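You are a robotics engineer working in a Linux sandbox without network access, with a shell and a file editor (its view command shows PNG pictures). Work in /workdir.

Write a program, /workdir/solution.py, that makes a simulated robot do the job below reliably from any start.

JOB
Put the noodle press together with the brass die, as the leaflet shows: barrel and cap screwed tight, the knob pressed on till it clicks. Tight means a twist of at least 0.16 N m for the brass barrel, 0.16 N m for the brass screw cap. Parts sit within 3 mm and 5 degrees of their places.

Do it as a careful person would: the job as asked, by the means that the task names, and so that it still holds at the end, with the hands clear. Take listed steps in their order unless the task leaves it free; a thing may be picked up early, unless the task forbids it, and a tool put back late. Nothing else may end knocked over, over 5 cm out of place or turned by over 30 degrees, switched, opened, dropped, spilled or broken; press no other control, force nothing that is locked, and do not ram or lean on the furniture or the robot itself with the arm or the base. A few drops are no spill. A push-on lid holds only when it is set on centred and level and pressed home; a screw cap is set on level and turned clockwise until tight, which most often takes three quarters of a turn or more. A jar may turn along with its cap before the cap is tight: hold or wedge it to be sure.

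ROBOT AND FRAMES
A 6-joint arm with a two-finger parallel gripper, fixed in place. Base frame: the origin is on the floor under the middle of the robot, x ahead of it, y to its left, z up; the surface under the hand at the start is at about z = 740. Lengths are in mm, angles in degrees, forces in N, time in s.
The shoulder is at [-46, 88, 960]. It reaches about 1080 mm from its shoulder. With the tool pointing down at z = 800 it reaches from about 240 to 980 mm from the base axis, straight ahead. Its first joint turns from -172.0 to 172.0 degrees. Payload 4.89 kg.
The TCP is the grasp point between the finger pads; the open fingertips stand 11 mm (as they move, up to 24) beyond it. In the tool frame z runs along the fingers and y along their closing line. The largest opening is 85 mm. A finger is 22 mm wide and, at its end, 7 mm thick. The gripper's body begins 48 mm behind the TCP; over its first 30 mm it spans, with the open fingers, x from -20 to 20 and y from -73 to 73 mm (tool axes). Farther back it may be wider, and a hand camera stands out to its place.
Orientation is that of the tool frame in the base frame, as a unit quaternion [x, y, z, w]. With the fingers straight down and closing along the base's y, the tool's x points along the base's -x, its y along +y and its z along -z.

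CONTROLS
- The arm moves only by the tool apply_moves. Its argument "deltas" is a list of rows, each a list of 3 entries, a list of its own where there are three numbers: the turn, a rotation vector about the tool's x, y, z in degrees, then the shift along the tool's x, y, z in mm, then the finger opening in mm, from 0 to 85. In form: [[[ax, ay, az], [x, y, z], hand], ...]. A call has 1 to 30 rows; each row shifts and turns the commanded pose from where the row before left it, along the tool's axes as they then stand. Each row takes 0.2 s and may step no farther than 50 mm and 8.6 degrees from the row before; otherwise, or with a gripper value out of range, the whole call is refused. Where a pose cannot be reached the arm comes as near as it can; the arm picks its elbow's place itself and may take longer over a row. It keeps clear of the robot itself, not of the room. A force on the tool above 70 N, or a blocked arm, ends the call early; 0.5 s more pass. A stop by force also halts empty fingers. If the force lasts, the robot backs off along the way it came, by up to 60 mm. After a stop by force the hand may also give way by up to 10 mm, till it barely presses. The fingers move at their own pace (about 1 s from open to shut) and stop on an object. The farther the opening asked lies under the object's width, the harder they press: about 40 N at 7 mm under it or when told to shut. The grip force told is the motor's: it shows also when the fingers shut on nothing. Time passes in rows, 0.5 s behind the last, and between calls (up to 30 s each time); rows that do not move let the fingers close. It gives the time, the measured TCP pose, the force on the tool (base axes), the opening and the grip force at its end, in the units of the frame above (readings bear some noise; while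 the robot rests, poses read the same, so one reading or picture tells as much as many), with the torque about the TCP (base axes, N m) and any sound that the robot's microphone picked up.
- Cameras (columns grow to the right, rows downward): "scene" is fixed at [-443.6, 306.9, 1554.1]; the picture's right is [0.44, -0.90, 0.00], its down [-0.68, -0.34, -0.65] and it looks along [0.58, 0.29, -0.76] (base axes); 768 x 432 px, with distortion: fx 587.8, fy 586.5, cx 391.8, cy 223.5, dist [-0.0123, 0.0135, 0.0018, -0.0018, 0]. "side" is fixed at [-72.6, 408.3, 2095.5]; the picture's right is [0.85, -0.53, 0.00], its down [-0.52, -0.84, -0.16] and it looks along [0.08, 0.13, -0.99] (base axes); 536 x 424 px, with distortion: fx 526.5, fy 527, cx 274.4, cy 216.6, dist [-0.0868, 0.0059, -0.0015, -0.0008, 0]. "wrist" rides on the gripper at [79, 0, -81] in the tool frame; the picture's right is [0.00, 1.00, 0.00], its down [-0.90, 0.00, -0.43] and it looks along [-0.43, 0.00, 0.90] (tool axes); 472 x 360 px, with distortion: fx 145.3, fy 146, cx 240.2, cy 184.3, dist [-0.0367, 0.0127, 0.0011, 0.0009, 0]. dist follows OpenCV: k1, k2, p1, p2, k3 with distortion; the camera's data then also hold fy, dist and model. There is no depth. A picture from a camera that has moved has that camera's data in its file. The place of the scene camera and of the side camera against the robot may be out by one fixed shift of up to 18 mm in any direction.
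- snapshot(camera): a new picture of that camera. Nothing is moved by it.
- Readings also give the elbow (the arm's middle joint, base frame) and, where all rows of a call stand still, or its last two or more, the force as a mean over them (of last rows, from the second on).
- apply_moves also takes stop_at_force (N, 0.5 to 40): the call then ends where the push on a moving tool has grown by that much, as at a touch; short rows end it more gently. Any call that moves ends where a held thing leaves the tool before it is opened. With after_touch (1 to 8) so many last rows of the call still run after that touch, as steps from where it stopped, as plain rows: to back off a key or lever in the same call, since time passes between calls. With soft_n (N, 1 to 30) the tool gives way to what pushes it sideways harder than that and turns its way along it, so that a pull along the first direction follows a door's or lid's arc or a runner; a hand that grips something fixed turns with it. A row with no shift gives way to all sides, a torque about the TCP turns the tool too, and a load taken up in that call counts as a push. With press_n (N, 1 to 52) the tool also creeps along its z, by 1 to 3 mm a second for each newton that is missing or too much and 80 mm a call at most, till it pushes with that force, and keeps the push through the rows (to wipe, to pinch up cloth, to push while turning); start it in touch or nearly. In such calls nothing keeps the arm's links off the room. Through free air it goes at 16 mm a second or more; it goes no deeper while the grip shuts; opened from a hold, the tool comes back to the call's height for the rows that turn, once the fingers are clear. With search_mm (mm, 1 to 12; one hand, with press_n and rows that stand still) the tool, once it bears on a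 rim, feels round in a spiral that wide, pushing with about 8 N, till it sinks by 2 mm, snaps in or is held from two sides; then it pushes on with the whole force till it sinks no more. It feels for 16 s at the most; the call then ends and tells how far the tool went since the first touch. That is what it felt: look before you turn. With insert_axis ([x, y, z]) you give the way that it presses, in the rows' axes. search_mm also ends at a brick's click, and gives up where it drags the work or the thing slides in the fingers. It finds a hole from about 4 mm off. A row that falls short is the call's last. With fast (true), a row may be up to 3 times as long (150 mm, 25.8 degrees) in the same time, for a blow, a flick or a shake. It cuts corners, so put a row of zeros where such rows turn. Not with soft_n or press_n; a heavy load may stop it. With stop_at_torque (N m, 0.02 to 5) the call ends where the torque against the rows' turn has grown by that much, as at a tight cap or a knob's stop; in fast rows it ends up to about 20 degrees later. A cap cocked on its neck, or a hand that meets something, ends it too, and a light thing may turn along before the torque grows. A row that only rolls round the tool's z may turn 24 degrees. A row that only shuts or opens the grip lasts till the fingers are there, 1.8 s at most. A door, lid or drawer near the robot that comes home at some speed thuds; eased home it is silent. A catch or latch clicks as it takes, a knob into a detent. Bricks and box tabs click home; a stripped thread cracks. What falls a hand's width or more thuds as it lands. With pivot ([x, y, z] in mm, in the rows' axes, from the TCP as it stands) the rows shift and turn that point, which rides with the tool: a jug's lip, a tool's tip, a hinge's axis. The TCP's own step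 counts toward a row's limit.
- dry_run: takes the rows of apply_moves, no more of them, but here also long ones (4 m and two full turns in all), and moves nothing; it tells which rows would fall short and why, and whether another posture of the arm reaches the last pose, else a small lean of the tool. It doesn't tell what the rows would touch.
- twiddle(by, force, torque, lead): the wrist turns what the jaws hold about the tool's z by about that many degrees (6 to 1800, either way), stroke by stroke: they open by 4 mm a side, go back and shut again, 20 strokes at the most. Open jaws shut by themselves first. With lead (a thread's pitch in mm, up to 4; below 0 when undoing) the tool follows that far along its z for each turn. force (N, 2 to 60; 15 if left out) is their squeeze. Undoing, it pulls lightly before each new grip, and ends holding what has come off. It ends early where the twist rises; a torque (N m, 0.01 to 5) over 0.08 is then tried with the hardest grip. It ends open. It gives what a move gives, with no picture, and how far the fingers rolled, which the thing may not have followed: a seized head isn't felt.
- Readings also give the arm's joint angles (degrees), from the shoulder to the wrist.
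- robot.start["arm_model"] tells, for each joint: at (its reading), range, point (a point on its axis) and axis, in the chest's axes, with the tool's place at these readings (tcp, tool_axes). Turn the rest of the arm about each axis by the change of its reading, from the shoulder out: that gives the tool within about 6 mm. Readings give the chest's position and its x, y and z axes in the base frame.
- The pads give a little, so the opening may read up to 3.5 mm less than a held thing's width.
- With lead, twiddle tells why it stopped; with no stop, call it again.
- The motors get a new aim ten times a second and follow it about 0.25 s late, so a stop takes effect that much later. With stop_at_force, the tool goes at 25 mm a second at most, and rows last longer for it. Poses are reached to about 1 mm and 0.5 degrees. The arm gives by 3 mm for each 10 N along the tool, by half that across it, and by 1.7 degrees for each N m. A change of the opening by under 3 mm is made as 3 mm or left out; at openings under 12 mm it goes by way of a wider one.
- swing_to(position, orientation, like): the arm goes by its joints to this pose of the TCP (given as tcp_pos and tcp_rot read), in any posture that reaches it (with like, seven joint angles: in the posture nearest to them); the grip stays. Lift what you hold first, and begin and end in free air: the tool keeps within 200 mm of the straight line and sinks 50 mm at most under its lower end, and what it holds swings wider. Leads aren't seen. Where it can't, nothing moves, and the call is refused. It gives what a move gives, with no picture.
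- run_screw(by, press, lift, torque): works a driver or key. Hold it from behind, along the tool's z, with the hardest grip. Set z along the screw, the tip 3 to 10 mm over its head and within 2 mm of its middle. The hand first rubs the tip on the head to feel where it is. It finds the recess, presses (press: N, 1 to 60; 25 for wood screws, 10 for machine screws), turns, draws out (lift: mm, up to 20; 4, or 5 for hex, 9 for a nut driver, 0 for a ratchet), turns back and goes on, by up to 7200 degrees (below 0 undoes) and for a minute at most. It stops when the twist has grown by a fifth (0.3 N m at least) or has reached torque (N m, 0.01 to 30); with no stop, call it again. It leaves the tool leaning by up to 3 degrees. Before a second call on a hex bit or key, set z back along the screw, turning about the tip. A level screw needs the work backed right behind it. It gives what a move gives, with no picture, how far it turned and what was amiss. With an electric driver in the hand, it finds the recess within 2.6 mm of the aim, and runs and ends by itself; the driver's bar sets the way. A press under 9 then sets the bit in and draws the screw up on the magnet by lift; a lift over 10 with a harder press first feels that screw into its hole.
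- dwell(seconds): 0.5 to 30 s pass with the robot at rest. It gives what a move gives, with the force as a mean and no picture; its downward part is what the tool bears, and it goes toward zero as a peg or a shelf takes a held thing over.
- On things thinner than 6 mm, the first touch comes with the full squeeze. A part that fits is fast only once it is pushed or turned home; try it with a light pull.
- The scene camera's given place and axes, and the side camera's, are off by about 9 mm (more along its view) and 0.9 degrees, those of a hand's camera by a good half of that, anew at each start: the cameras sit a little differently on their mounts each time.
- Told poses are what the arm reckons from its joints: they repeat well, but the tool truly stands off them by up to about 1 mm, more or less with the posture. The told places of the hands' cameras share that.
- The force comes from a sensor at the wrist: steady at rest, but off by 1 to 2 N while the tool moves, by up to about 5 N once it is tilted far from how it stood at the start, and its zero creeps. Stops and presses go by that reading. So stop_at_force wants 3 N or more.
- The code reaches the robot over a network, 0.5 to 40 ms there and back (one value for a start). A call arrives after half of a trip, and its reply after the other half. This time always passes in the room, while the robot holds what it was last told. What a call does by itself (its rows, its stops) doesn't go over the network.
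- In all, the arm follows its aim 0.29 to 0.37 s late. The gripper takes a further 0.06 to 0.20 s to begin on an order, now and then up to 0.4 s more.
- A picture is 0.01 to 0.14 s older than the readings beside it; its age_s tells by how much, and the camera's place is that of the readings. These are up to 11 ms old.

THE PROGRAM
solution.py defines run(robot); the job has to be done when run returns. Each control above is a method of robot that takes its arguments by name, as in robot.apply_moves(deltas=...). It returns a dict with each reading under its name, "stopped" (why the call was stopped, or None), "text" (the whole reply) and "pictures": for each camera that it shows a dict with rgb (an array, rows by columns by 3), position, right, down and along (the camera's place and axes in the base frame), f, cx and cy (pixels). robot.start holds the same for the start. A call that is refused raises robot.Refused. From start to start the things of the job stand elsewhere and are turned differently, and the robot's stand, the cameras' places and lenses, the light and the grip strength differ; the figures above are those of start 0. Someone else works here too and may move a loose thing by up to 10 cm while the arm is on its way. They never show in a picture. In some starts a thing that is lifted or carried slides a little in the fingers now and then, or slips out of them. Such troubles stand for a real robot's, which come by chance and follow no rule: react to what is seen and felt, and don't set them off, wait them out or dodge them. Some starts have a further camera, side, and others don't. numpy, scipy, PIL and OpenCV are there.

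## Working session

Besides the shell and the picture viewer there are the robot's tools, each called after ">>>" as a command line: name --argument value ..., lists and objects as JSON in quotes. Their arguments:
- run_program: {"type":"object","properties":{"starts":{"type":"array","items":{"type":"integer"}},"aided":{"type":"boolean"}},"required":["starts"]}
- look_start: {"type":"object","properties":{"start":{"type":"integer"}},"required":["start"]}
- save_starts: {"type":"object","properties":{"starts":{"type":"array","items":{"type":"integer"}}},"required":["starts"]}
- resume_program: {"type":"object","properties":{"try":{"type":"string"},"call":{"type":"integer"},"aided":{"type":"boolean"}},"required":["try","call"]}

Start 0 reads:
t: 0.0
tcp_pos: [336.6, 539.8, 997.6]
tcp_rot: [0.0, 1.0, 0.0, 0.0]
ft_force: [0.0, 0.0, 0.0]
torque: [0.0, 0.0, 0.0]
opening: 85.2
grip_force: 0.1
joint angles: [50.1, 16.6, 0.0, 92.5, 109.1, 90.0, 50.1]
elbow: [132.1, 97.1, 1366.9]
chest position: [0.0, 0.1, 960.0]
chest axes: [[1.0, -0.0002, 0.0], [0.0002, 1.0, 0.0], [0.0, 0.0, 1.0]]
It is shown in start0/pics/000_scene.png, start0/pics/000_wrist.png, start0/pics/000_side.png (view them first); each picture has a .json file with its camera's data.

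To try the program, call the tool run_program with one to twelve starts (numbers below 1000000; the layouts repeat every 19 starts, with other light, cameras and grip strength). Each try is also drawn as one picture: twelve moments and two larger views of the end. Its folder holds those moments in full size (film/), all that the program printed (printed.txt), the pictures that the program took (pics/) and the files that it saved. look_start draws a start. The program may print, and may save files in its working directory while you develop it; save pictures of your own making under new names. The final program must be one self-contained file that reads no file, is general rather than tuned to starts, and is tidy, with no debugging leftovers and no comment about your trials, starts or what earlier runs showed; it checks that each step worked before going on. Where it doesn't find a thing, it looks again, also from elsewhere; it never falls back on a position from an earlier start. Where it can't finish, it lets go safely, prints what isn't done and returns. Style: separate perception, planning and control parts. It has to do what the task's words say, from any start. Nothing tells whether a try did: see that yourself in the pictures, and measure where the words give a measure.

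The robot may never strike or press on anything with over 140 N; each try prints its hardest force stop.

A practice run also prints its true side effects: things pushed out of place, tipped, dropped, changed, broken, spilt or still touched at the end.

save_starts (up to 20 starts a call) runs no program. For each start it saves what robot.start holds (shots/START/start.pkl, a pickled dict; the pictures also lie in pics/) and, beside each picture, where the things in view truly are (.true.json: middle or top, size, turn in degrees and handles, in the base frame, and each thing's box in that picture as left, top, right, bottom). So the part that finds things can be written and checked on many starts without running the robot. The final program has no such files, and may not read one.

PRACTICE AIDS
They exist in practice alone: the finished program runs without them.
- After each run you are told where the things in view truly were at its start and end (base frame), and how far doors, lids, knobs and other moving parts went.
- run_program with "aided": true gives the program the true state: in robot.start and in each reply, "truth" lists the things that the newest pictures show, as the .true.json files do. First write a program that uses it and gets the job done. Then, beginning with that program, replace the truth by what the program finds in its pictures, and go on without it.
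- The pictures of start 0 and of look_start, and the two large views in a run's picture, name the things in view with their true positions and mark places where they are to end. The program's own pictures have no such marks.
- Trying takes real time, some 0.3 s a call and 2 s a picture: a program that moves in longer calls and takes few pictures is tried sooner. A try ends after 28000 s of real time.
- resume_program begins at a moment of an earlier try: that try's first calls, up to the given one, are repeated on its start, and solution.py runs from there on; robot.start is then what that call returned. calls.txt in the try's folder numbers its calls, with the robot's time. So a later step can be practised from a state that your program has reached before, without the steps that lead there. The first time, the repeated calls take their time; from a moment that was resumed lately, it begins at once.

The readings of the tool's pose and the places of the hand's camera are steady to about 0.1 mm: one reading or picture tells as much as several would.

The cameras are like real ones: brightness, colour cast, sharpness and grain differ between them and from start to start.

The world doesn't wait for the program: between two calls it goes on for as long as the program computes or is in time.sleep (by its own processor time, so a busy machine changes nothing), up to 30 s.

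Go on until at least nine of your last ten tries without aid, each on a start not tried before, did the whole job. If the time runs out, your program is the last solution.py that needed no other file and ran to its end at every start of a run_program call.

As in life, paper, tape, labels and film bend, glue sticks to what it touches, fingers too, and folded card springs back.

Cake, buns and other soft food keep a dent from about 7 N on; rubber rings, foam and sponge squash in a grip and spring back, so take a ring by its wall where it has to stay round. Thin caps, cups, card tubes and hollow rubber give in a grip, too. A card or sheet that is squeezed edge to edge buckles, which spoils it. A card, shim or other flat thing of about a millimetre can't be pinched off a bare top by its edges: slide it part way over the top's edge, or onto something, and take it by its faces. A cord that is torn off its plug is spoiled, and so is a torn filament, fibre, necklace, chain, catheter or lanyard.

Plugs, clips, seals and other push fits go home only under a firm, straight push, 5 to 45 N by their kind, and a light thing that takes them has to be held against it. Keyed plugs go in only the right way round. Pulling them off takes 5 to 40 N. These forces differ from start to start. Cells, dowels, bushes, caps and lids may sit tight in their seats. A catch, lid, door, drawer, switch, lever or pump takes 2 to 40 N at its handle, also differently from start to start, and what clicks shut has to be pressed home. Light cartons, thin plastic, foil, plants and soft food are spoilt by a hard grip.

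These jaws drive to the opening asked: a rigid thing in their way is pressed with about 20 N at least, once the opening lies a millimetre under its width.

```bash
cd /workdir; ls -laR . | head -50; cat start0/pics/*.json; nproc; free -g; python3 -c "import sys,cv2,scipy,numpy;print(sys.version,cv2.__version__,scipy.__version__,numpy.__version__)"; pip list 2>/dev/null
```

```text
.:
total 16
drwxr-xr-x  4 agent agent 4096 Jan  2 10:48 .
drwxr-xr-x 22 root  root  4096 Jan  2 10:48 ..
drwxr-xr-x  2 agent agent 4096 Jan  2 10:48 pics
drwxr-xr-x  3 agent agent 4096 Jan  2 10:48 start0

./pics:
total 8
drwxr-xr-x 2 agent agent 4096 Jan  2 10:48 .
drwxr-xr-x 4 agent agent 4096 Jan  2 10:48 ..

./start0:
total 12
drwxr-xr-x 3 agent agent 4096 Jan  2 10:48 .
drwxr-xr-x 4 agent agent 4096 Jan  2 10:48 ..
drwxr-xr-x 2 agent agent 4096 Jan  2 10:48 pics

./start0/pics:
total 1036
drwxr-xr-x 2 agent agent   4096 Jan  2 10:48 .
drwxr-xr-x 3 agent agent   4096 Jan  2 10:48 ..
-rw-r--r-- 1 agent agent    275 Jan  1  1970 000_scene.json
-rw-r--r-- 1 agent agent 454347 Jan  1  1970 000_scene.png
-rw-r--r-- 1 agent agent    274 Jan  1  1970 000_side.json
-rw-r--r-- 1 agent agent 338660 Jan  1  1970 000_side.png
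-rw-r--r-- 1 agent agent    269 Jan  1  1970 000_wrist.json
-rw-r--r-- 1 agent agent 242477 Jan  1  1970 000_wrist.png
{"position": [-443.6, 306.9, 1554.1], "right": [0.4446, -0.8957, 0.0], "down": [-0.6825, -0.3388, -0.6476], "along": [0.5801, 0.2879, -0.762], "f": 587.8, "cx": 391.8, "cy": 223.5, "fy": 586.5, "dist": [-0.0123, 0.0135, 0.0018, -0.0018, 0], "model": "radial", "age_s": 0.042}{"position": [-72.6, 408.3, 2095.5], "right": [0.8497, -0.5272, 0.0], "down": [-0.5206, -0.8391, -0.1573], "along": [0.083, 0.1337, -0.9875], "f": 526.5, "cx": 274.4, "cy": 216.6, "fy": 527.0, "dist": [-0.0868, 0.0059, -0.0015, -0.0008, 0], "model": "radial", "age_s": 0.05}{"position": [258.5, 540.4, 1077.4], "right": [-0.0015, 1.0, -0.0], "down": [0.9017, 0.0013, 0.4324], "along": [0.4324, 0.0005, -0.9017], "f": 145.3, "cx": 240.2, "cy": 184.3, "fy": 146.0, "dist": [-0.0367, 0.0127, 0.0011, 0.0009, 0], "model": "radial", "age_s": 0.046}2
               total        used        free      shared  buff/cache   available
Mem:               3           0           3           0           0           3
Swap:              0           0           0
3.13.15 (main, Aug  5 2026, 12:25:43) [GCC 15.3.0] 4.12.0 1.16.1 2.3.5
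```

View /workdir/start0/pics/000_scene.png

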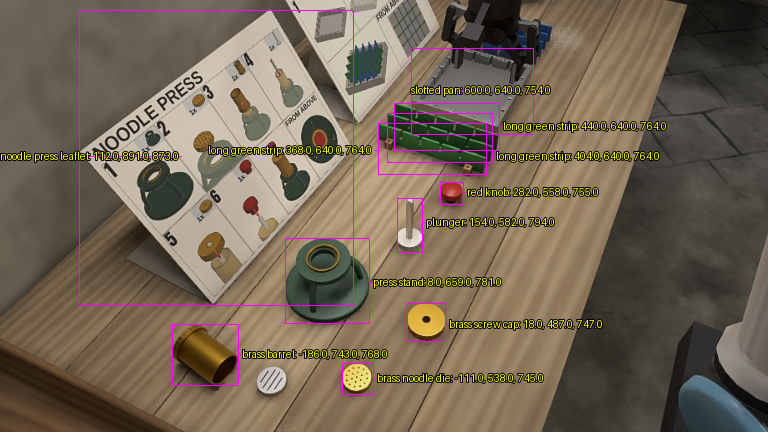

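View /workdir/start0/pics/000_wrist.png

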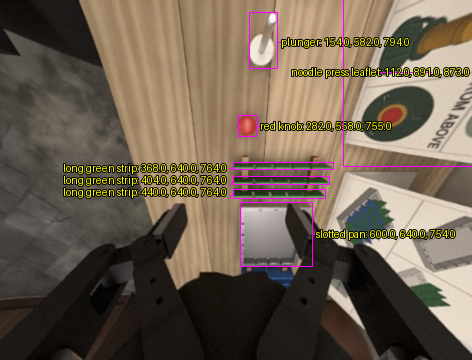

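View /workdir/start0/pics/000_side.png

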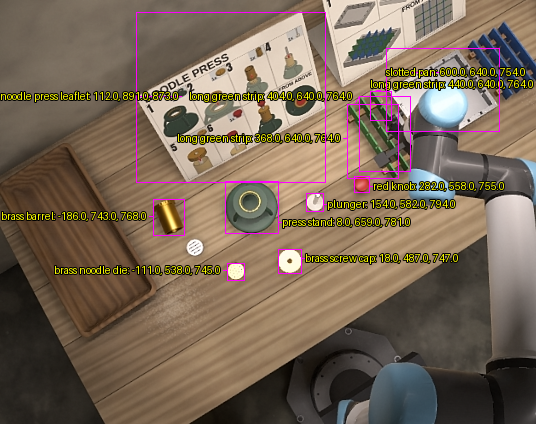

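>>> save_starts --starts '[0,1,2,3,4,5,6,7,8,9,10,11,12,13,14,15,16,17,18]'

```text
shots/0: start.pkl, pics/000_scene.true.json, pics/000_wrist.true.json, pics/000_side.true.json
shots/1: start.pkl, pics/000_scene.true.json, pics/000_wrist.true.json, pics/000_side.true.json
shots/2: start.pkl, pics/000_scene.true.json, pics/000_wrist.true.json, pics/000_side.true.json
shots/3: start.pkl, pics/000_scene.true.json, pics/000_wrist.true.json, pics/000_side.true.json
shots/4: start.pkl, pics/000_scene.true.json, pics/000_wrist.true.json, pics/000_side.true.json
shots/5: start.pkl, pics/000_scene.true.json, pics/000_wrist.true.json, pics/000_side.true.json
shots/6: start.pkl, pics/000_scene.true.json, pics/000_wrist.true.json, pics/000_side.true.json
shots/7: start.pkl, pics/000_scene.true.json, pics/000_wrist.true.json, pics/000_side.true.json
shots/8: start.pkl, pics/000_scene.true.json, pics/000_wrist.true.json, pics/000_side.true.json
shots/9: start.pkl, pics/000_scene.true.json, pics/000_wrist.true.json, pics/000_side.true.json
shots/10: start.pkl, pics/000_scene.true.json, pics/000_wrist.true.json, pics/000_side.true.json
shots/11: start.pkl, pics/000_scene.true.json, pics/000_wrist.true.json, pics/000_side.true.json
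shots/12: start.pkl, pics/000_scene.true.json, pics/000_wrist.true.json, pics/000_side.true.json
shots/13: start.pkl, pics/000_scene.true.json, pics/000_wrist.true.json, pics/000_side.true.json
shots/14: start.pkl, pics/000_scene.true.json, pics/000_wrist.true.json, pics/000_side.true.json
shots/15: start.pkl, pics/000_scene.true.json, pics/000_wrist.true.json, pics/000_side.true.json
shots/16: start.pkl, pics/000_scene.true.json, pics/000_wrist.true.json, pics/000_side.true.json
shots/17: start.pkl, pics/000_scene.true.json, pics/000_wrist.true.json, pics/000_side.true.json
shots/18: start.pkl, pics/000_scene.true.json, pics/000_wrist.true.json, pics/000_side.true.json
```

```bash
cd /workdir; ls -R shots | head -40; cat shots/0/pics/*scene*.true.json
```

```text
shots:
0
1
10
11
12
13
14
15
16
17
18
2
3
4
5
6
7
8
9

shots/0:
pics
start.pkl

shots/0/pics:
000_scene.json
000_scene.png
000_scene.true.json
000_side.json
000_side.png
000_side.true.json
000_wrist.json
000_wrist.png
000_wrist.true.json

shots/1:
pics
start.pkl

{"time_s": 0.0, "things": [{"name": "press stand", "centre": [8.0, 659.0, 781.0], "size": [136.0, 136.0, 83.0], "yaw": 98.0, "tilt": 0, "foot_top_z": [740.0, 823.0], "box": [285, 238, 369, 323]}, {"name": "brass noodle die", "centre": [-111.0, 538.0, 745.0], "size": [44.0, 44.0, 10.0], "yaw": 77.0, "tilt": 0, "foot_top_z": [740.0, 750.0], "box": [342, 363, 373, 394]}, {"name": "plunger", "centre": [154.0, 582.0, 794.0], "size": [44.0, 44.0, 108.0], "yaw": 55.0, "tilt": 0, "foot_top_z": [740.0, 848.0], "box": [397, 198, 422, 252]}, {"name": "brass barrel", "centre": [-186.0, 743.0, 768.0], "size": [58.0, 58.0, 75.0], "yaw": -98.0, "tilt": 93, "foot_top_z": [736.0, 799.0], "box": [172, 324, 238, 385]}, {"name": "brass screw cap", "centre": [18.0, 487.0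, 747.0], "size": [58.0, 58.0, 14.0], "yaw": 57.0, "tilt": 0, "foot_top_z": [740.0, 754.0], "box": [407, 303, 445, 341]}, {"name": "red knob", "centre": [282.0, 558.0, 755.0], "size": [40.0, 40.0, 30.0], "yaw": -11.0, "tilt": 0, "foot_top_z": [740.0, 770.0], "box": [440, 182, 463, 204]}, {"name": "long green strip", "centre": [368.0, 640.0, 764.0], "size": [225.0, 4.0, 40.0], "yaw": 90.0, "tilt": 0, "foot_top_z": [744.0, 784.0], "box": [378, 123, 486, 174]}, {"name": "long green strip", "centre": [404.0, 640.0, 764.0], "size": [225.0, 4.0, 40.0], "yaw": 90.0, "tilt": 0, "foot_top_z": [744.0, 784.0], "box": [387, 113, 492, 162]}, {"name": "long green strip", "centre": [440.0, 640.0, 764.0], "size": [225.0, 4.0, 40.0], "yaw": 90.0, "tilt": 0, "foot_top_z": [744.0, 784.0], "box": [394, 103, 499, 150]}, {"name": "slotted pan", "centre": [600.0, 640.0, 754.0], "size": [234.0, 192.0, 28.0], "yaw": 0.0, "tilt": 0, "foot_top_z": [740.0, 768.0], "box": [411, 48, 533, 134]}, {"name": "noodle press leaflet", "centre": [112.0, 891.0, 873.0], "size": [420.0, 193.0, 265.0], "yaw": -2.0, "tilt": 0, "foot_top_z": [740.0, 1005.0], "box": [79, 10, 353, 305]}]}
```

```bash
cd /workdir; cat > /tmp/a.py <<'E'
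import pickle,json,glob,numpy as np,cv2
s=pickle.load(open('shots/0/start.pkl','rb'))
for k,v in s.items():
    if k!='pictures': print(k,v)
print({k:list(v.keys()) for k,v in s['pictures'].items()})
for i in range(19):
    s=pickle.load(open(f'shots/{i}/start.pkl','rb'))
    print(i,s['tcp_pos'],s['tcp_rot'],{k:(v['rgb'].shape[:2],np.round(v['position']).tolist(),round(v['f'])) for k,v in s['pictures'].items()})
    T={}
    for f in glob.glob(f'shots/{i}/pics/*.true.json'):
        for t in json.load(open(f))['things']: T[t['name']]=t
    for n,t in sorted(T.items()): print('    ',n,t['centre'],t['size'],t['yaw'],t['tilt'],t['foot_top_z'])
E
python3 /tmp/a.py
```

```text
stopped None
text t: 0.0
tcp_pos: [336.6, 539.8, 997.6]
tcp_rot: [0.0, 1.0, 0.0, 0.0]
ft_force: [0.0, 0.0, 0.0]
torque: [0.0, 0.0, 0.0]
opening: 85.2
grip_force: 0.1
joint angles: [50.1, 16.6, 0.0, 92.5, 109.1, 90.0, 50.1]
elbow: [132.1, 97.1, 1366.9]
chest position: [0.0, 0.1, 960.0]
chest axes: [[1.0, -0.0002, 0.0], [0.0002, 1.0, 0.0], [0.0, 0.0, 1.0]]
t 0.0
tcp_pos [336.6, 539.8, 997.6]
tcp_rot [0.0, 1.0, 0.0, 0.0]
ft_force [0.0, 0.0, 0.0]
torque [0.0, 0.0, 0.0]
opening 85.2
grip_force 0.1
joint angles [50.1, 16.6, 0.0, 92.5, 109.1, 90.0, 50.1]
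elbow [132.1, 97.1, 1366.9]
chest position [0.0, 0.1, 960.0]
chest axes [[1.0, -0.0002, 0.0], [0.0002, 1.0, 0.0], [0.0, 0.0, 1.0]]
arm_model {'at': [50.13, 16.56, 0.0, 92.49, 109.08, 90.04, 50.11], 'range': [[-170.0, 170.0], [-95.0, 112.0], [0.0, 0.0], [2.0, 164.0], [-66.0, 273.0], [-170.0, 170.0], [-175.0, 175.0]], 'point': [[60.0, 0.0, 0.0], [-45.9, 88.5, 0.0], [-45.9, 88.5, 0.0], [132.3, 97.5, 407.4], [369.8, 381.8, 279.4], [272.3, 463.3, 279.4], [336.5, 540.0, 179.4]], 'axis': [[0.0, 0.0, 1.0], [-0.7675, 0.641, 0.0], [0.0, 0.0, 0.0], [-0.7675, 0.641, 0.0], [0.7675, -0.641, 0.0], [-0.641, -0.7675, -0.0004], [0.0008, -0.0001, -1.0]], 'slides': [False, False, False, False, False, False, False], 'tcp': [336.6, 540.0, 37.4], 'tool_axes': [[-1.0, -0.0004, -0.0008], [-0.0004, 1.0, -0.0001], [0.0008, -0.0001, -1.0]]}
{'scene': ['position', 'right', 'down', 'along', 'f', 'cx', 'cy', 'fy', 'dist', 'model', 'age_s', 'rgb'], 'wrist': ['position', 'right', 'down', 'along', 'f', 'cx', 'cy', 'fy', 'dist', 'model', 'age_s', 'rgb'], 'side': ['position', 'right', 'down', 'along', 'f', 'cx', 'cy', 'fy', 'dist', 'model', 'age_s', 'rgb']}
0 [336.6, 539.8, 997.6] [0.0, 1.0, 0.0, 0.0] {'scene': ((432, 768), [-444.0, 307.0, 1554.0], 588), 'wrist': ((360, 472), [258.0, 540.0, 1077.0], 145), 'side': ((424, 536), [-73.0, 408.0, 2096.0], 526)}
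     brass barrel [-186.0, 743.0, 768.0] [58.0, 58.0, 75.0] -98.0 93 [736.0, 799.0]
     brass noodle die [-111.0, 538.0, 745.0] [44.0, 44.0, 10.0] 77.0 0 [740.0, 750.0]
     brass screw cap [18.0, 487.0, 747.0] [58.0, 58.0, 14.0] 57.0 0 [740.0, 754.0]
     long green strip [440.0, 640.0, 764.0] [225.0, 4.0, 40.0] 90.0 0 [744.0, 784.0]
     noodle press leaflet [112.0, 891.0, 873.0] [420.0, 193.0, 265.0] -2.0 0 [740.0, 1005.0]
     plunger [154.0, 582.0, 794.0] [44.0, 44.0, 108.0] 55.0 0 [740.0, 848.0]
     press stand [8.0, 659.0, 781.0] [136.0, 136.0, 83.0] 98.0 0 [740.0, 823.0]
     red knob [282.0, 558.0, 755.0] [40.0, 40.0, 30.0] -11.0 0 [740.0, 770.0]
     slotted pan [600.0, 640.0, 754.0] [234.0, 192.0, 28.0] 0.0 0 [740.0, 768.0]
1 [278.2, 352.3, 1015.1] [0.0, 1.0, 0.0, -0.001] {'scene': ((432, 768), [-417.0, 324.0, 1487.0], 588), 'wrist': ((360, 472), [202.0, 353.0, 1096.0], 145), 'side': ((424, 536), [-115.0, 384.0, 2063.0], 526)}
     brass barrel [-78.0, 572.0, 768.0] [58.0, 58.0, 75.0] -103.0 93 [736.0, 799.0]
     brass noodle die [126.0, 673.0, 745.0] [44.0, 44.0, 10.0] -88.0 0 [740.0, 750.0]
     brass screw cap [130.0, 582.0, 747.0] [58.0, 58.0, 14.0] -56.0 0 [740.0, 754.0]
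     plunger [297.0, 678.0, 794.0] [44.0, 44.0, 108.0] 6.0 0 [740.0, 848.0]
     press stand [-7.0, 781.0, 781.0] [136.0, 136.0, 83.0] 12.0 0 [740.0, 823.0]
     red knob [320.0, 830.0, 755.0] [40.0, 40.0, 30.0] -144.0 0 [740.0, 770.0]
2 [300.8, 442.0, 1086.3] [0.0, 1.0, 0.0, 0.0] {'scene': ((432, 768), [523.0, 12.0, 1537.0], 588), 'wrist': ((360, 472), [224.0, 442.0, 1167.0], 145), 'side': ((424, 536), [199.0, 544.0, 1690.0], 426)}
     brass barrel [556.0, 707.0, 777.0] [58.0, 58.0, 75.0] -29.0 0 [740.0, 815.0]
     brass noodle die [502.0, 869.0, 745.0] [44.0, 44.0, 10.0] -8.0 0 [740.0, 750.0]
     brass screw cap [375.0, 649.0, 747.0] [58.0, 58.0, 14.0] -54.0 0 [740.0, 754.0]
     plunger [728.0, 470.0, 794.0] [44.0, 44.0, 108.0] 45.0 0 [740.0, 848.0]
     press stand [522.0, 543.0, 781.0] [136.0, 136.0, 83.0] -152.0 0 [740.0, 823.0]
     red knob [591.0, 382.0, 755.0] [40.0, 40.0, 30.0] -178.0 0 [740.0, 770.0]
3 [529.4, 185.0, 1070.4] [0.001, 1.0, 0.0, 0.0] {'scene': ((432, 768), [1181.0, -367.0, 1436.0], 580), 'wrist': ((360, 472), [453.0, 186.0, 1152.0], 145), 'side': ((424, 536), [688.0, -278.0, 2012.0], 526)}
     brass barrel [699.0, 245.0, 777.0] [58.0, 58.0, 75.0] -15.0 0 [740.0, 815.0]
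     brass noodle die [621.0, 254.0, 745.0] [44.0, 44.0, 10.0] 171.0 0 [740.0, 750.0]
     brass screw cap [886.0, 36.0, 747.0] [58.0, 58.0, 14.0] -155.0 0 [740.0, 754.0]
     dough trough [390.0, 315.0, 775.0] [220.0, 460.0, 70.0] 2.0 0 [740.0, 810.0]
     plunger [711.0, 3.0, 794.0] [44.0, 44.0, 108.0] -171.0 0 [740.0, 848.0]
     press stand [823.0, 182.0, 781.0] [136.0, 136.0, 83.0] -2.0 0 [740.0, 823.0]
     red knob [958.0, 119.0, 755.0] [40.0, 40.0, 30.0] -40.0 0 [740.0, 770.0]
     steel ribbon die [630.0, 145.0, 745.0] [44.0, 44.0, 10.0] 0.0 0 [740.0, 750.0]
4 [54.1, 453.1, 1029.1] [0.0, 1.0, 0.0, 0.0] {'scene': ((432, 768), [447.0, 510.0, 1529.0], 586), 'wrist': ((360, 472), [-22.0, 454.0, 1110.0], 145), 'side': ((424, 536), [-17.0, 344.0, 1986.0], 526)}
     brass barrel [-192.0, 830.0, 768.0] [58.0, 58.0, 75.0] -156.0 93 [736.0, 799.0]
     brass noodle die [-147.0, 670.0, 745.0] [44.0, 44.0, 10.0] -30.0 0 [740.0, 750.0]
     brass screw cap [170.0, 686.0, 747.0] [58.0, 58.0, 14.0] 151.0 0 [740.0, 754.0]
     plunger [186.0, 770.0, 794.0] [44.0, 44.0, 108.0] -179.0 0 [740.0, 848.0]
     press stand [7.0, 769.0, 781.0] [136.0, 136.0, 83.0] 5.0 0 [740.0, 823.0]
     red knob [245.0, 732.0, 755.0] [40.0, 40.0, 30.0] 89.0 0 [740.0, 770.0]
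5 [-3.4, 617.4, 1006.5] [0.0, 1.0, 0.0, 0.0] {'scene': ((432, 768), [478.0, 344.0, 1560.0], 588), 'wrist': ((360, 472), [-80.0, 618.0, 1088.0], 145), 'side': ((424, 536), [65.0, 840.0, 1718.0], 478)}
     brass barrel [-94.0, 661.0, 768.0] [58.0, 58.0, 75.0] 129.0 93 [736.0, 799.0]
     brass noodle die [-132.0, 890.0, 745.0] [44.0, 44.0, 10.0] -90.0 0 [740.0, 750.0]
     brass screw cap [268.0, 852.0, 747.0] [58.0, 58.0, 14.0] 119.0 0 [740.0, 754.0]
     plunger [66.0, 595.0, 794.0] [44.0, 44.0, 108.0] -150.0 0 [740.0, 848.0]
     press stand [47.0, 783.0, 781.0] [136.0, 136.0, 83.0] 7.0 0 [740.0, 823.0]
     red knob [168.0, 686.0, 755.0] [40.0, 40.0, 30.0] -116.0 0 [740.0, 770.0]
     steel ribbon die [-120.0, 745.0, 745.0] [44.0, 44.0, 10.0] 0.0 0 [740.0, 750.0]
6 [552.0, 95.0, 1035.1] [-0.001, 1.0, 0.0, 0.0] {'scene': ((432, 768), [-178.0, 298.0, 1438.0], 588), 'wrist': ((360, 472), [476.0, 96.0, 1116.0], 145), 'side': ((424, 536), [509.0, 148.0, 1709.0], 486)}
     brass barrel [418.0, 711.0, 768.0] [58.0, 58.0, 75.0] -140.0 93 [736.0, 799.0]
     brass noodle die [409.0, 366.0, 745.0] [44.0, 44.0, 10.0] 161.0 0 [740.0, 750.0]
     brass screw cap [527.0, 285.0, 747.0] [58.0, 58.0, 14.0] 24.0 0 [740.0, 754.0]
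     long green strip [799.0, 177.0, 764.0] [225.0, 4.0, 40.0] 45.0 0 [744.0, 784.0]
     plunger [345.0, 432.0, 794.0] [44.0, 44.0, 108.0] -82.0 0 [740.0, 848.0]
     press stand [490.0, 516.0, 781.0] [136.0, 136.0, 83.0] -41.0 0 [740.0, 823.0]
     red knob [732.0, 316.0, 755.0] [40.0, 40.0, 30.0] 80.0 0 [740.0, 770.0]
7 [-256.4, 453.6, 1028.1] [-0.001, 1.0, 0.0, 0.0] {'scene': ((432, 768), [623.0, 36.0, 1853.0], 588), 'wrist': ((360, 472), [-333.0, 454.0, 1109.0], 145), 'side': ((424, 536), [73.0, 243.0, 1726.0], 526)}
     brass barrel [109.0, 570.0, 768.0] [58.0, 58.0, 75.0] -135.0 93 [736.0, 799.0]
     brass noodle die [11.0, 531.0, 745.0] [44.0, 44.0, 10.0] -21.0 0 [740.0, 750.0]
     brass screw cap [295.0, 545.0, 747.0] [58.0, 58.0, 14.0] -80.0 0 [740.0, 754.0]
     plunger [248.0, 741.0, 794.0] [44.0, 44.0, 108.0] -52.0 0 [740.0, 848.0]
     press stand [82.0, 742.0, 781.0] [136.0, 136.0, 83.0] -23.0 0 [740.0, 823.0]
     red knob [235.0, 653.0, 755.0] [40.0, 40.0, 30.0] -26.0 0 [740.0, 770.0]
     steel ribbon die [-120.0, 695.0, 745.0] [44.0, 44.0, 10.0] 0.0 0 [740.0, 750.0]
8 [-108.0, 632.4, 1040.5] [0.0, 1.0, 0.001, 0.0] {'scene': ((432, 768), [-393.0, 86.0, 1373.0], 588), 'wrist': ((360, 472), [-184.0, 632.0, 1122.0], 145), 'side': ((424, 536), [236.0, 457.0, 1713.0], 393)}
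     brass barrel [-155.0, 788.0, 768.0] [58.0, 58.0, 75.0] -36.0 93 [736.0, 799.0]
     brass noodle die [-3.0, 606.0, 745.0] [44.0, 44.0, 10.0] 103.0 0 [740.0, 750.0]
     brass screw cap [76.0, 515.0, 747.0] [58.0, 58.0, 14.0] 161.0 0 [740.0, 754.0]
     dough trough [-360.0, 865.0, 775.0] [220.0, 460.0, 70.0] 2.0 0 [740.0, 810.0]
     noodle press leaflet [23.0, 977.0, 873.0] [420.0, 193.0, 265.0] 9.0 0 [740.0, 1005.0]
     plunger [301.0, 858.0, 794.0] [44.0, 44.0, 108.0] -91.0 0 [740.0, 848.0]
     press stand [46.0, 749.0, 781.0] [136.0, 136.0, 83.0] -9.0 0 [740.0, 823.0]
     red knob [116.0, 614.0, 755.0] [40.0, 40.0, 30.0] -43.0 0 [740.0, 770.0]
     steel ribbon die [-120.0, 695.0, 745.0] [44.0, 44.0, 10.0] 0.0 0 [740.0, 750.0]
9 [521.1, 205.5, 1031.9] [0.0, 1.0, 0.0, -0.001] {'scene': ((432, 768), [-184.0, 650.0, 1411.0], 588), 'wrist': ((360, 472), [445.0, 206.0, 1113.0], 145), 'side': ((424, 536), [347.0, 490.0, 1703.0], 431)}
     brass barrel [354.0, 705.0, 768.0] [58.0, 58.0, 75.0] -30.0 93 [736.0, 799.0]
     brass noodle die [408.0, 233.0, 745.0] [44.0, 44.0, 10.0] -152.0 0 [740.0, 750.0]
     brass screw cap [354.0, 450.0, 747.0] [58.0, 58.0, 14.0] -2.0 0 [740.0, 754.0]
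     long green strip [728.0, 177.0, 764.0] [225.0, 4.0, 40.0] 45.0 0 [744.0, 784.0]
     plunger [419.0, 361.0, 794.0] [44.0, 44.0, 108.0] 165.0 0 [740.0, 848.0]
     press stand [453.0, 532.0, 781.0] [136.0, 136.0, 83.0] 48.0 0 [740.0, 823.0]
     red knob [514.0, 370.0, 755.0] [40.0, 40.0, 30.0] -153.0 0 [740.0, 770.0]
10 [-122.5, 445.3, 996.4] [0.0, 1.0, 0.0, -0.001] {'scene': ((432, 768), [470.0, 288.0, 1498.0], 588), 'wrist': ((360, 472), [-199.0, 446.0, 1078.0], 145), 'side': ((424, 536), [-87.0, 390.0, 1638.0], 526)}
     brass barrel [-84.0, 786.0, 768.0] [58.0, 58.0, 75.0] 57.0 93 [736.0, 799.0]
     brass noodle die [-68.0, 585.0, 745.0] [44.0, 44.0, 10.0] 146.0 0 [740.0, 750.0]
     brass screw cap [249.0, 720.0, 747.0] [58.0, 58.0, 14.0] 62.0 0 [740.0, 754.0]
     plunger [44.0, 601.0, 794.0] [44.0, 44.0, 108.0] -94.0 0 [740.0, 848.0]
     press stand [81.0, 739.0, 781.0] [136.0, 136.0, 83.0] -75.0 0 [740.0, 823.0]
     red knob [169.0, 610.0, 755.0] [40.0, 40.0, 30.0] -17.0 0 [740.0, 770.0]
     steel ribbon die [-170.0, 695.0, 745.0] [44.0, 44.0, 10.0] 0.0 0 [740.0, 750.0]
11 [497.7, 318.6, 1091.3] [0.001, 1.0, 0.001, 0.001] {'scene': ((432, 768), [758.0, 539.0, 1626.0], 588), 'wrist': ((360, 472), [421.0, 319.0, 1172.0], 145), 'side': ((424, 536), [-226.0, 404.0, 2069.0], 526)}
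     brass barrel [-44.0, 875.0, 768.0] [58.0, 58.0, 75.0] -75.0 93 [736.0, 799.0]
     brass noodle die [-2.0, 695.0, 745.0] [44.0, 44.0, 10.0] -88.0 0 [740.0, 750.0]
     brass screw cap [99.0, 601.0, 747.0] [58.0, 58.0, 14.0] -47.0 0 [740.0, 754.0]
     plunger [319.0, 823.0, 794.0] [44.0, 44.0, 108.0] -110.0 0 [740.0, 848.0]
     press stand [111.0, 839.0, 781.0] [136.0, 136.0, 83.0] -27.0 0 [740.0, 823.0]
     red knob [266.0, 675.0, 755.0] [40.0, 40.0, 30.0] -103.0 0 [740.0, 770.0]
12 [39.9, 484.4, 1075.6] [0.0, 1.0, 0.0, 0.0] {'scene': ((432, 768), [699.0, -190.0, 1368.0], 535), 'wrist': ((360, 472), [-37.0, 485.0, 1157.0], 145), 'side': ((424, 536), [190.0, 370.0, 1710.0], 526)}
     brass barrel [400.0, 321.0, 768.0] [58.0, 58.0, 75.0] -64.0 93 [736.0, 799.0]
     brass noodle die [437.0, 612.0, 745.0] [44.0, 44.0, 10.0] -142.0 0 [740.0, 750.0]
     brass screw cap [342.0, 476.0, 747.0] [58.0, 58.0, 14.0] 38.0 0 [740.0, 754.0]
     plunger [602.0, 343.0, 794.0] [44.0, 44.0, 108.0] -111.0 0 [740.0, 848.0]
     press stand [491.0, 449.0, 781.0] [136.0, 136.0, 83.0] -45.0 0 [740.0, 823.0]
     red knob [644.0, 283.0, 755.0] [40.0, 40.0, 30.0] -108.0 0 [740.0, 770.0]
13 [-12.4, 464.4, 1022.6] [0.0, 1.0, 0.0, 0.0] {'scene': ((432, 768), [-466.0, 454.0, 1489.0], 543), 'wrist': ((360, 472), [-89.0, 465.0, 1104.0], 145), 'side': ((424, 536), [-135.0, 371.0, 1989.0], 526)}
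     brass barrel [-10.0, 560.0, 768.0] [58.0, 58.0, 75.0] 149.0 93 [736.0, 799.0]
     brass noodle die [-177.0, 827.0, 745.0] [44.0, 44.0, 10.0] 68.0 0 [740.0, 750.0]
     brass screw cap [172.0, 833.0, 747.0] [58.0, 58.0, 14.0] -9.0 0 [740.0, 754.0]
     plunger [174.0, 661.0, 794.0] [44.0, 44.0, 108.0] 119.0 0 [740.0, 848.0]
     press stand [-2.0, 738.0, 781.0] [136.0, 136.0, 83.0] -68.0 0 [740.0, 823.0]
     red knob [-154.0, 568.0, 755.0] [40.0, 40.0, 30.0] -28.0 0 [740.0, 770.0]
     steel ribbon die [-220.0, 695.0, 745.0] [44.0, 44.0, 10.0] 0.0 0 [740.0, 750.0]
14 [348.6, 495.2, 1053.6] [0.0, 1.0, 0.0, 0.0] {'scene': ((432, 768), [667.0, -380.0, 1782.0], 588), 'wrist': ((360, 472), [272.0, 495.0, 1135.0], 145), 'side': ((424, 536), [572.0, 486.0, 2084.0], 526)}
     brass barrel [381.0, 649.0, 768.0] [58.0, 58.0, 75.0] -101.0 93 [736.0, 799.0]
     brass noodle die [233.0, 554.0, 745.0] [44.0, 44.0, 10.0] 116.0 0 [740.0, 750.0]
     brass screw cap [549.0, 353.0, 747.0] [58.0, 58.0, 14.0] 49.0 0 [740.0, 754.0]
     noodle press leaflet [699.0, 578.0, 873.0] [420.0, 193.0, 265.0] -41.0 0 [740.0, 1005.0]
     plunger [399.0, 282.0, 794.0] [44.0, 44.0, 108.0] -97.0 0 [740.0, 848.0]
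     press stand [437.0, 480.0, 781.0] [136.0, 136.0, 83.0] -30.0 0 [740.0, 823.0]
     red knob [280.0, 417.0, 755.0] [40.0, 40.0, 30.0] 11.0 0 [740.0, 770.0]
     steel ribbon die [300.0, 612.0, 745.0] [44.0, 44.0, 10.0] -45.0 0 [740.0, 750.0]
15 [-348.7, 434.8, 1084.5] [-0.001, 1.0, 0.001, 0.001] {'scene': ((432, 768), [613.0, 484.0, 1438.0], 461), 'wrist': ((360, 472), [-425.0, 435.0, 1166.0], 145), 'side': ((424, 536), [-85.0, 399.0, 1724.0], 526)}
     brass barrel [195.0, 640.0, 768.0] [58.0, 58.0, 75.0] -78.0 93 [736.0, 799.0]
     brass noodle die [-149.0, 714.0, 745.0] [44.0, 44.0, 10.0] 170.0 0 [740.0, 750.0]
     brass screw cap [241.0, 753.0, 747.0] [58.0, 58.0, 14.0] 85.0 0 [740.0, 754.0]
     plunger [133.0, 769.0, 794.0] [44.0, 44.0, 108.0] 142.0 0 [740.0, 848.0]
     press stand [-18.0, 691.0, 781.0] [136.0, 136.0, 83.0] 160.0 0 [740.0, 823.0]
     red knob [272.0, 600.0, 755.0] [40.0, 40.0, 30.0] 177.0 0 [740.0, 770.0]
     steel ribbon die [-170.0, 645.0, 745.0] [44.0, 44.0, 10.0] 0.0 0 [740.0, 750.0]
16 [152.9, 440.9, 1093.4] [0.0, 1.0, 0.0, 0.0] {'scene': ((432, 768), [689.0, 451.0, 1432.0], 588), 'wrist': ((360, 472), [76.0, 441.0, 1175.0], 145), 'side': ((424, 536), [151.0, 542.0, 1723.0], 526)}
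     brass barrel [58.0, 822.0, 768.0] [58.0, 58.0, 75.0] -93.0 93 [736.0, 799.0]
     brass noodle die [-129.0, 861.0, 745.0] [44.0, 44.0, 10.0] -163.0 0 [740.0, 750.0]
     brass screw cap [165.0, 800.0, 747.0] [58.0, 58.0, 14.0] 88.0 0 [740.0, 754.0]
     plunger [275.0, 762.0, 794.0] [44.0, 44.0, 108.0] -54.0 0 [740.0, 848.0]
     press stand [98.0, 664.0, 781.0] [136.0, 136.0, 83.0] -158.0 0 [740.0, 823.0]
     red knob [328.0, 690.0, 755.0] [40.0, 40.0, 30.0] 158.0 0 [740.0, 770.0]
17 [128.9, 464.0, 1089.1] [0.0, 1.0, 0.0, 0.0] {'scene': ((432, 768), [-529.0, 320.0, 1422.0], 588), 'wrist': ((360, 472), [52.0, 464.0, 1170.0], 145), 'side': ((424, 536), [-294.0, 351.0, 2024.0], 526)}
     brass barrel [-148.0, 757.0, 768.0] [58.0, 58.0, 75.0] 87.0 93 [736.0, 799.0]
     brass noodle die [-15.0, 719.0, 745.0] [44.0, 44.0, 10.0] 95.0 0 [740.0, 750.0]
     brass screw cap [127.0, 469.0, 747.0] [58.0, 58.0, 14.0] 150.0 0 [740.0, 754.0]
     plunger [38.0, 455.0, 794.0] [44.0, 44.0, 108.0] 123.0 0 [740.0, 848.0]
     press stand [193.0, 678.0, 781.0] [136.0, 136.0, 83.0] 96.0 0 [740.0, 823.0]
     red knob [361.0, 644.0, 755.0] [40.0, 40.0, 30.0] 95.0 0 [740.0, 770.0]
18 [540.4, 56.7, 1101.3] [0.001, 1.0, 0.0, 0.001] {'scene': ((432, 768), [233.0, 548.0, 1431.0], 588), 'wrist': ((360, 472), [464.0, 57.0, 1182.0], 145), 'side': ((424, 536), [834.0, 176.0, 1655.0], 430)}
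     brass barrel [772.0, 228.0, 768.0] [58.0, 58.0, 75.0] 131.0 93 [736.0, 799.0]
     brass noodle die [563.0, 293.0, 745.0] [44.0, 44.0, 10.0] -173.0 0 [740.0, 750.0]
     brass screw cap [759.0, 96.0, 747.0] [58.0, 58.0, 14.0] -44.0 0 [740.0, 754.0]
     plunger [727.0, -23.0, 794.0] [44.0, 44.0, 108.0] -33.0 0 [740.0, 848.0]
     press stand [617.0, 130.0, 781.0] [136.0, 136.0, 83.0] -74.0 0 [740.0, 823.0]
     red knob [587.0, -11.0, 755.0] [40.0, 40.0, 30.0] -130.0 0 [740.0, 770.0]
```

```bash
cd /workdir; mkdir -p v; cat > /tmp/a.py <<'E'
import pickle,json,glob,numpy as np,cv2
ims=[cv2.imread(f'shots/{i}/pics/000_scene.png') for i in range(19)]
for k in range(0,19,6):
    sel=ims[k:k+6]
    while len(sel)<6: sel.append(np.zeros_like(ims[0]))
    cv2.imwrite(f'v/sc{k}.png',np.vstack([np.hstack(sel[j:j+2]) for j in (0,2,4)]))
im=ims[0]
cv2.imwrite('v/leaf.png',cv2.resize(im[0:320,70:370],None,fx=4,fy=4,interpolation=cv2.INTER_CUBIC))
E
python3 /tmp/a.py
```

```text
(no output)
```

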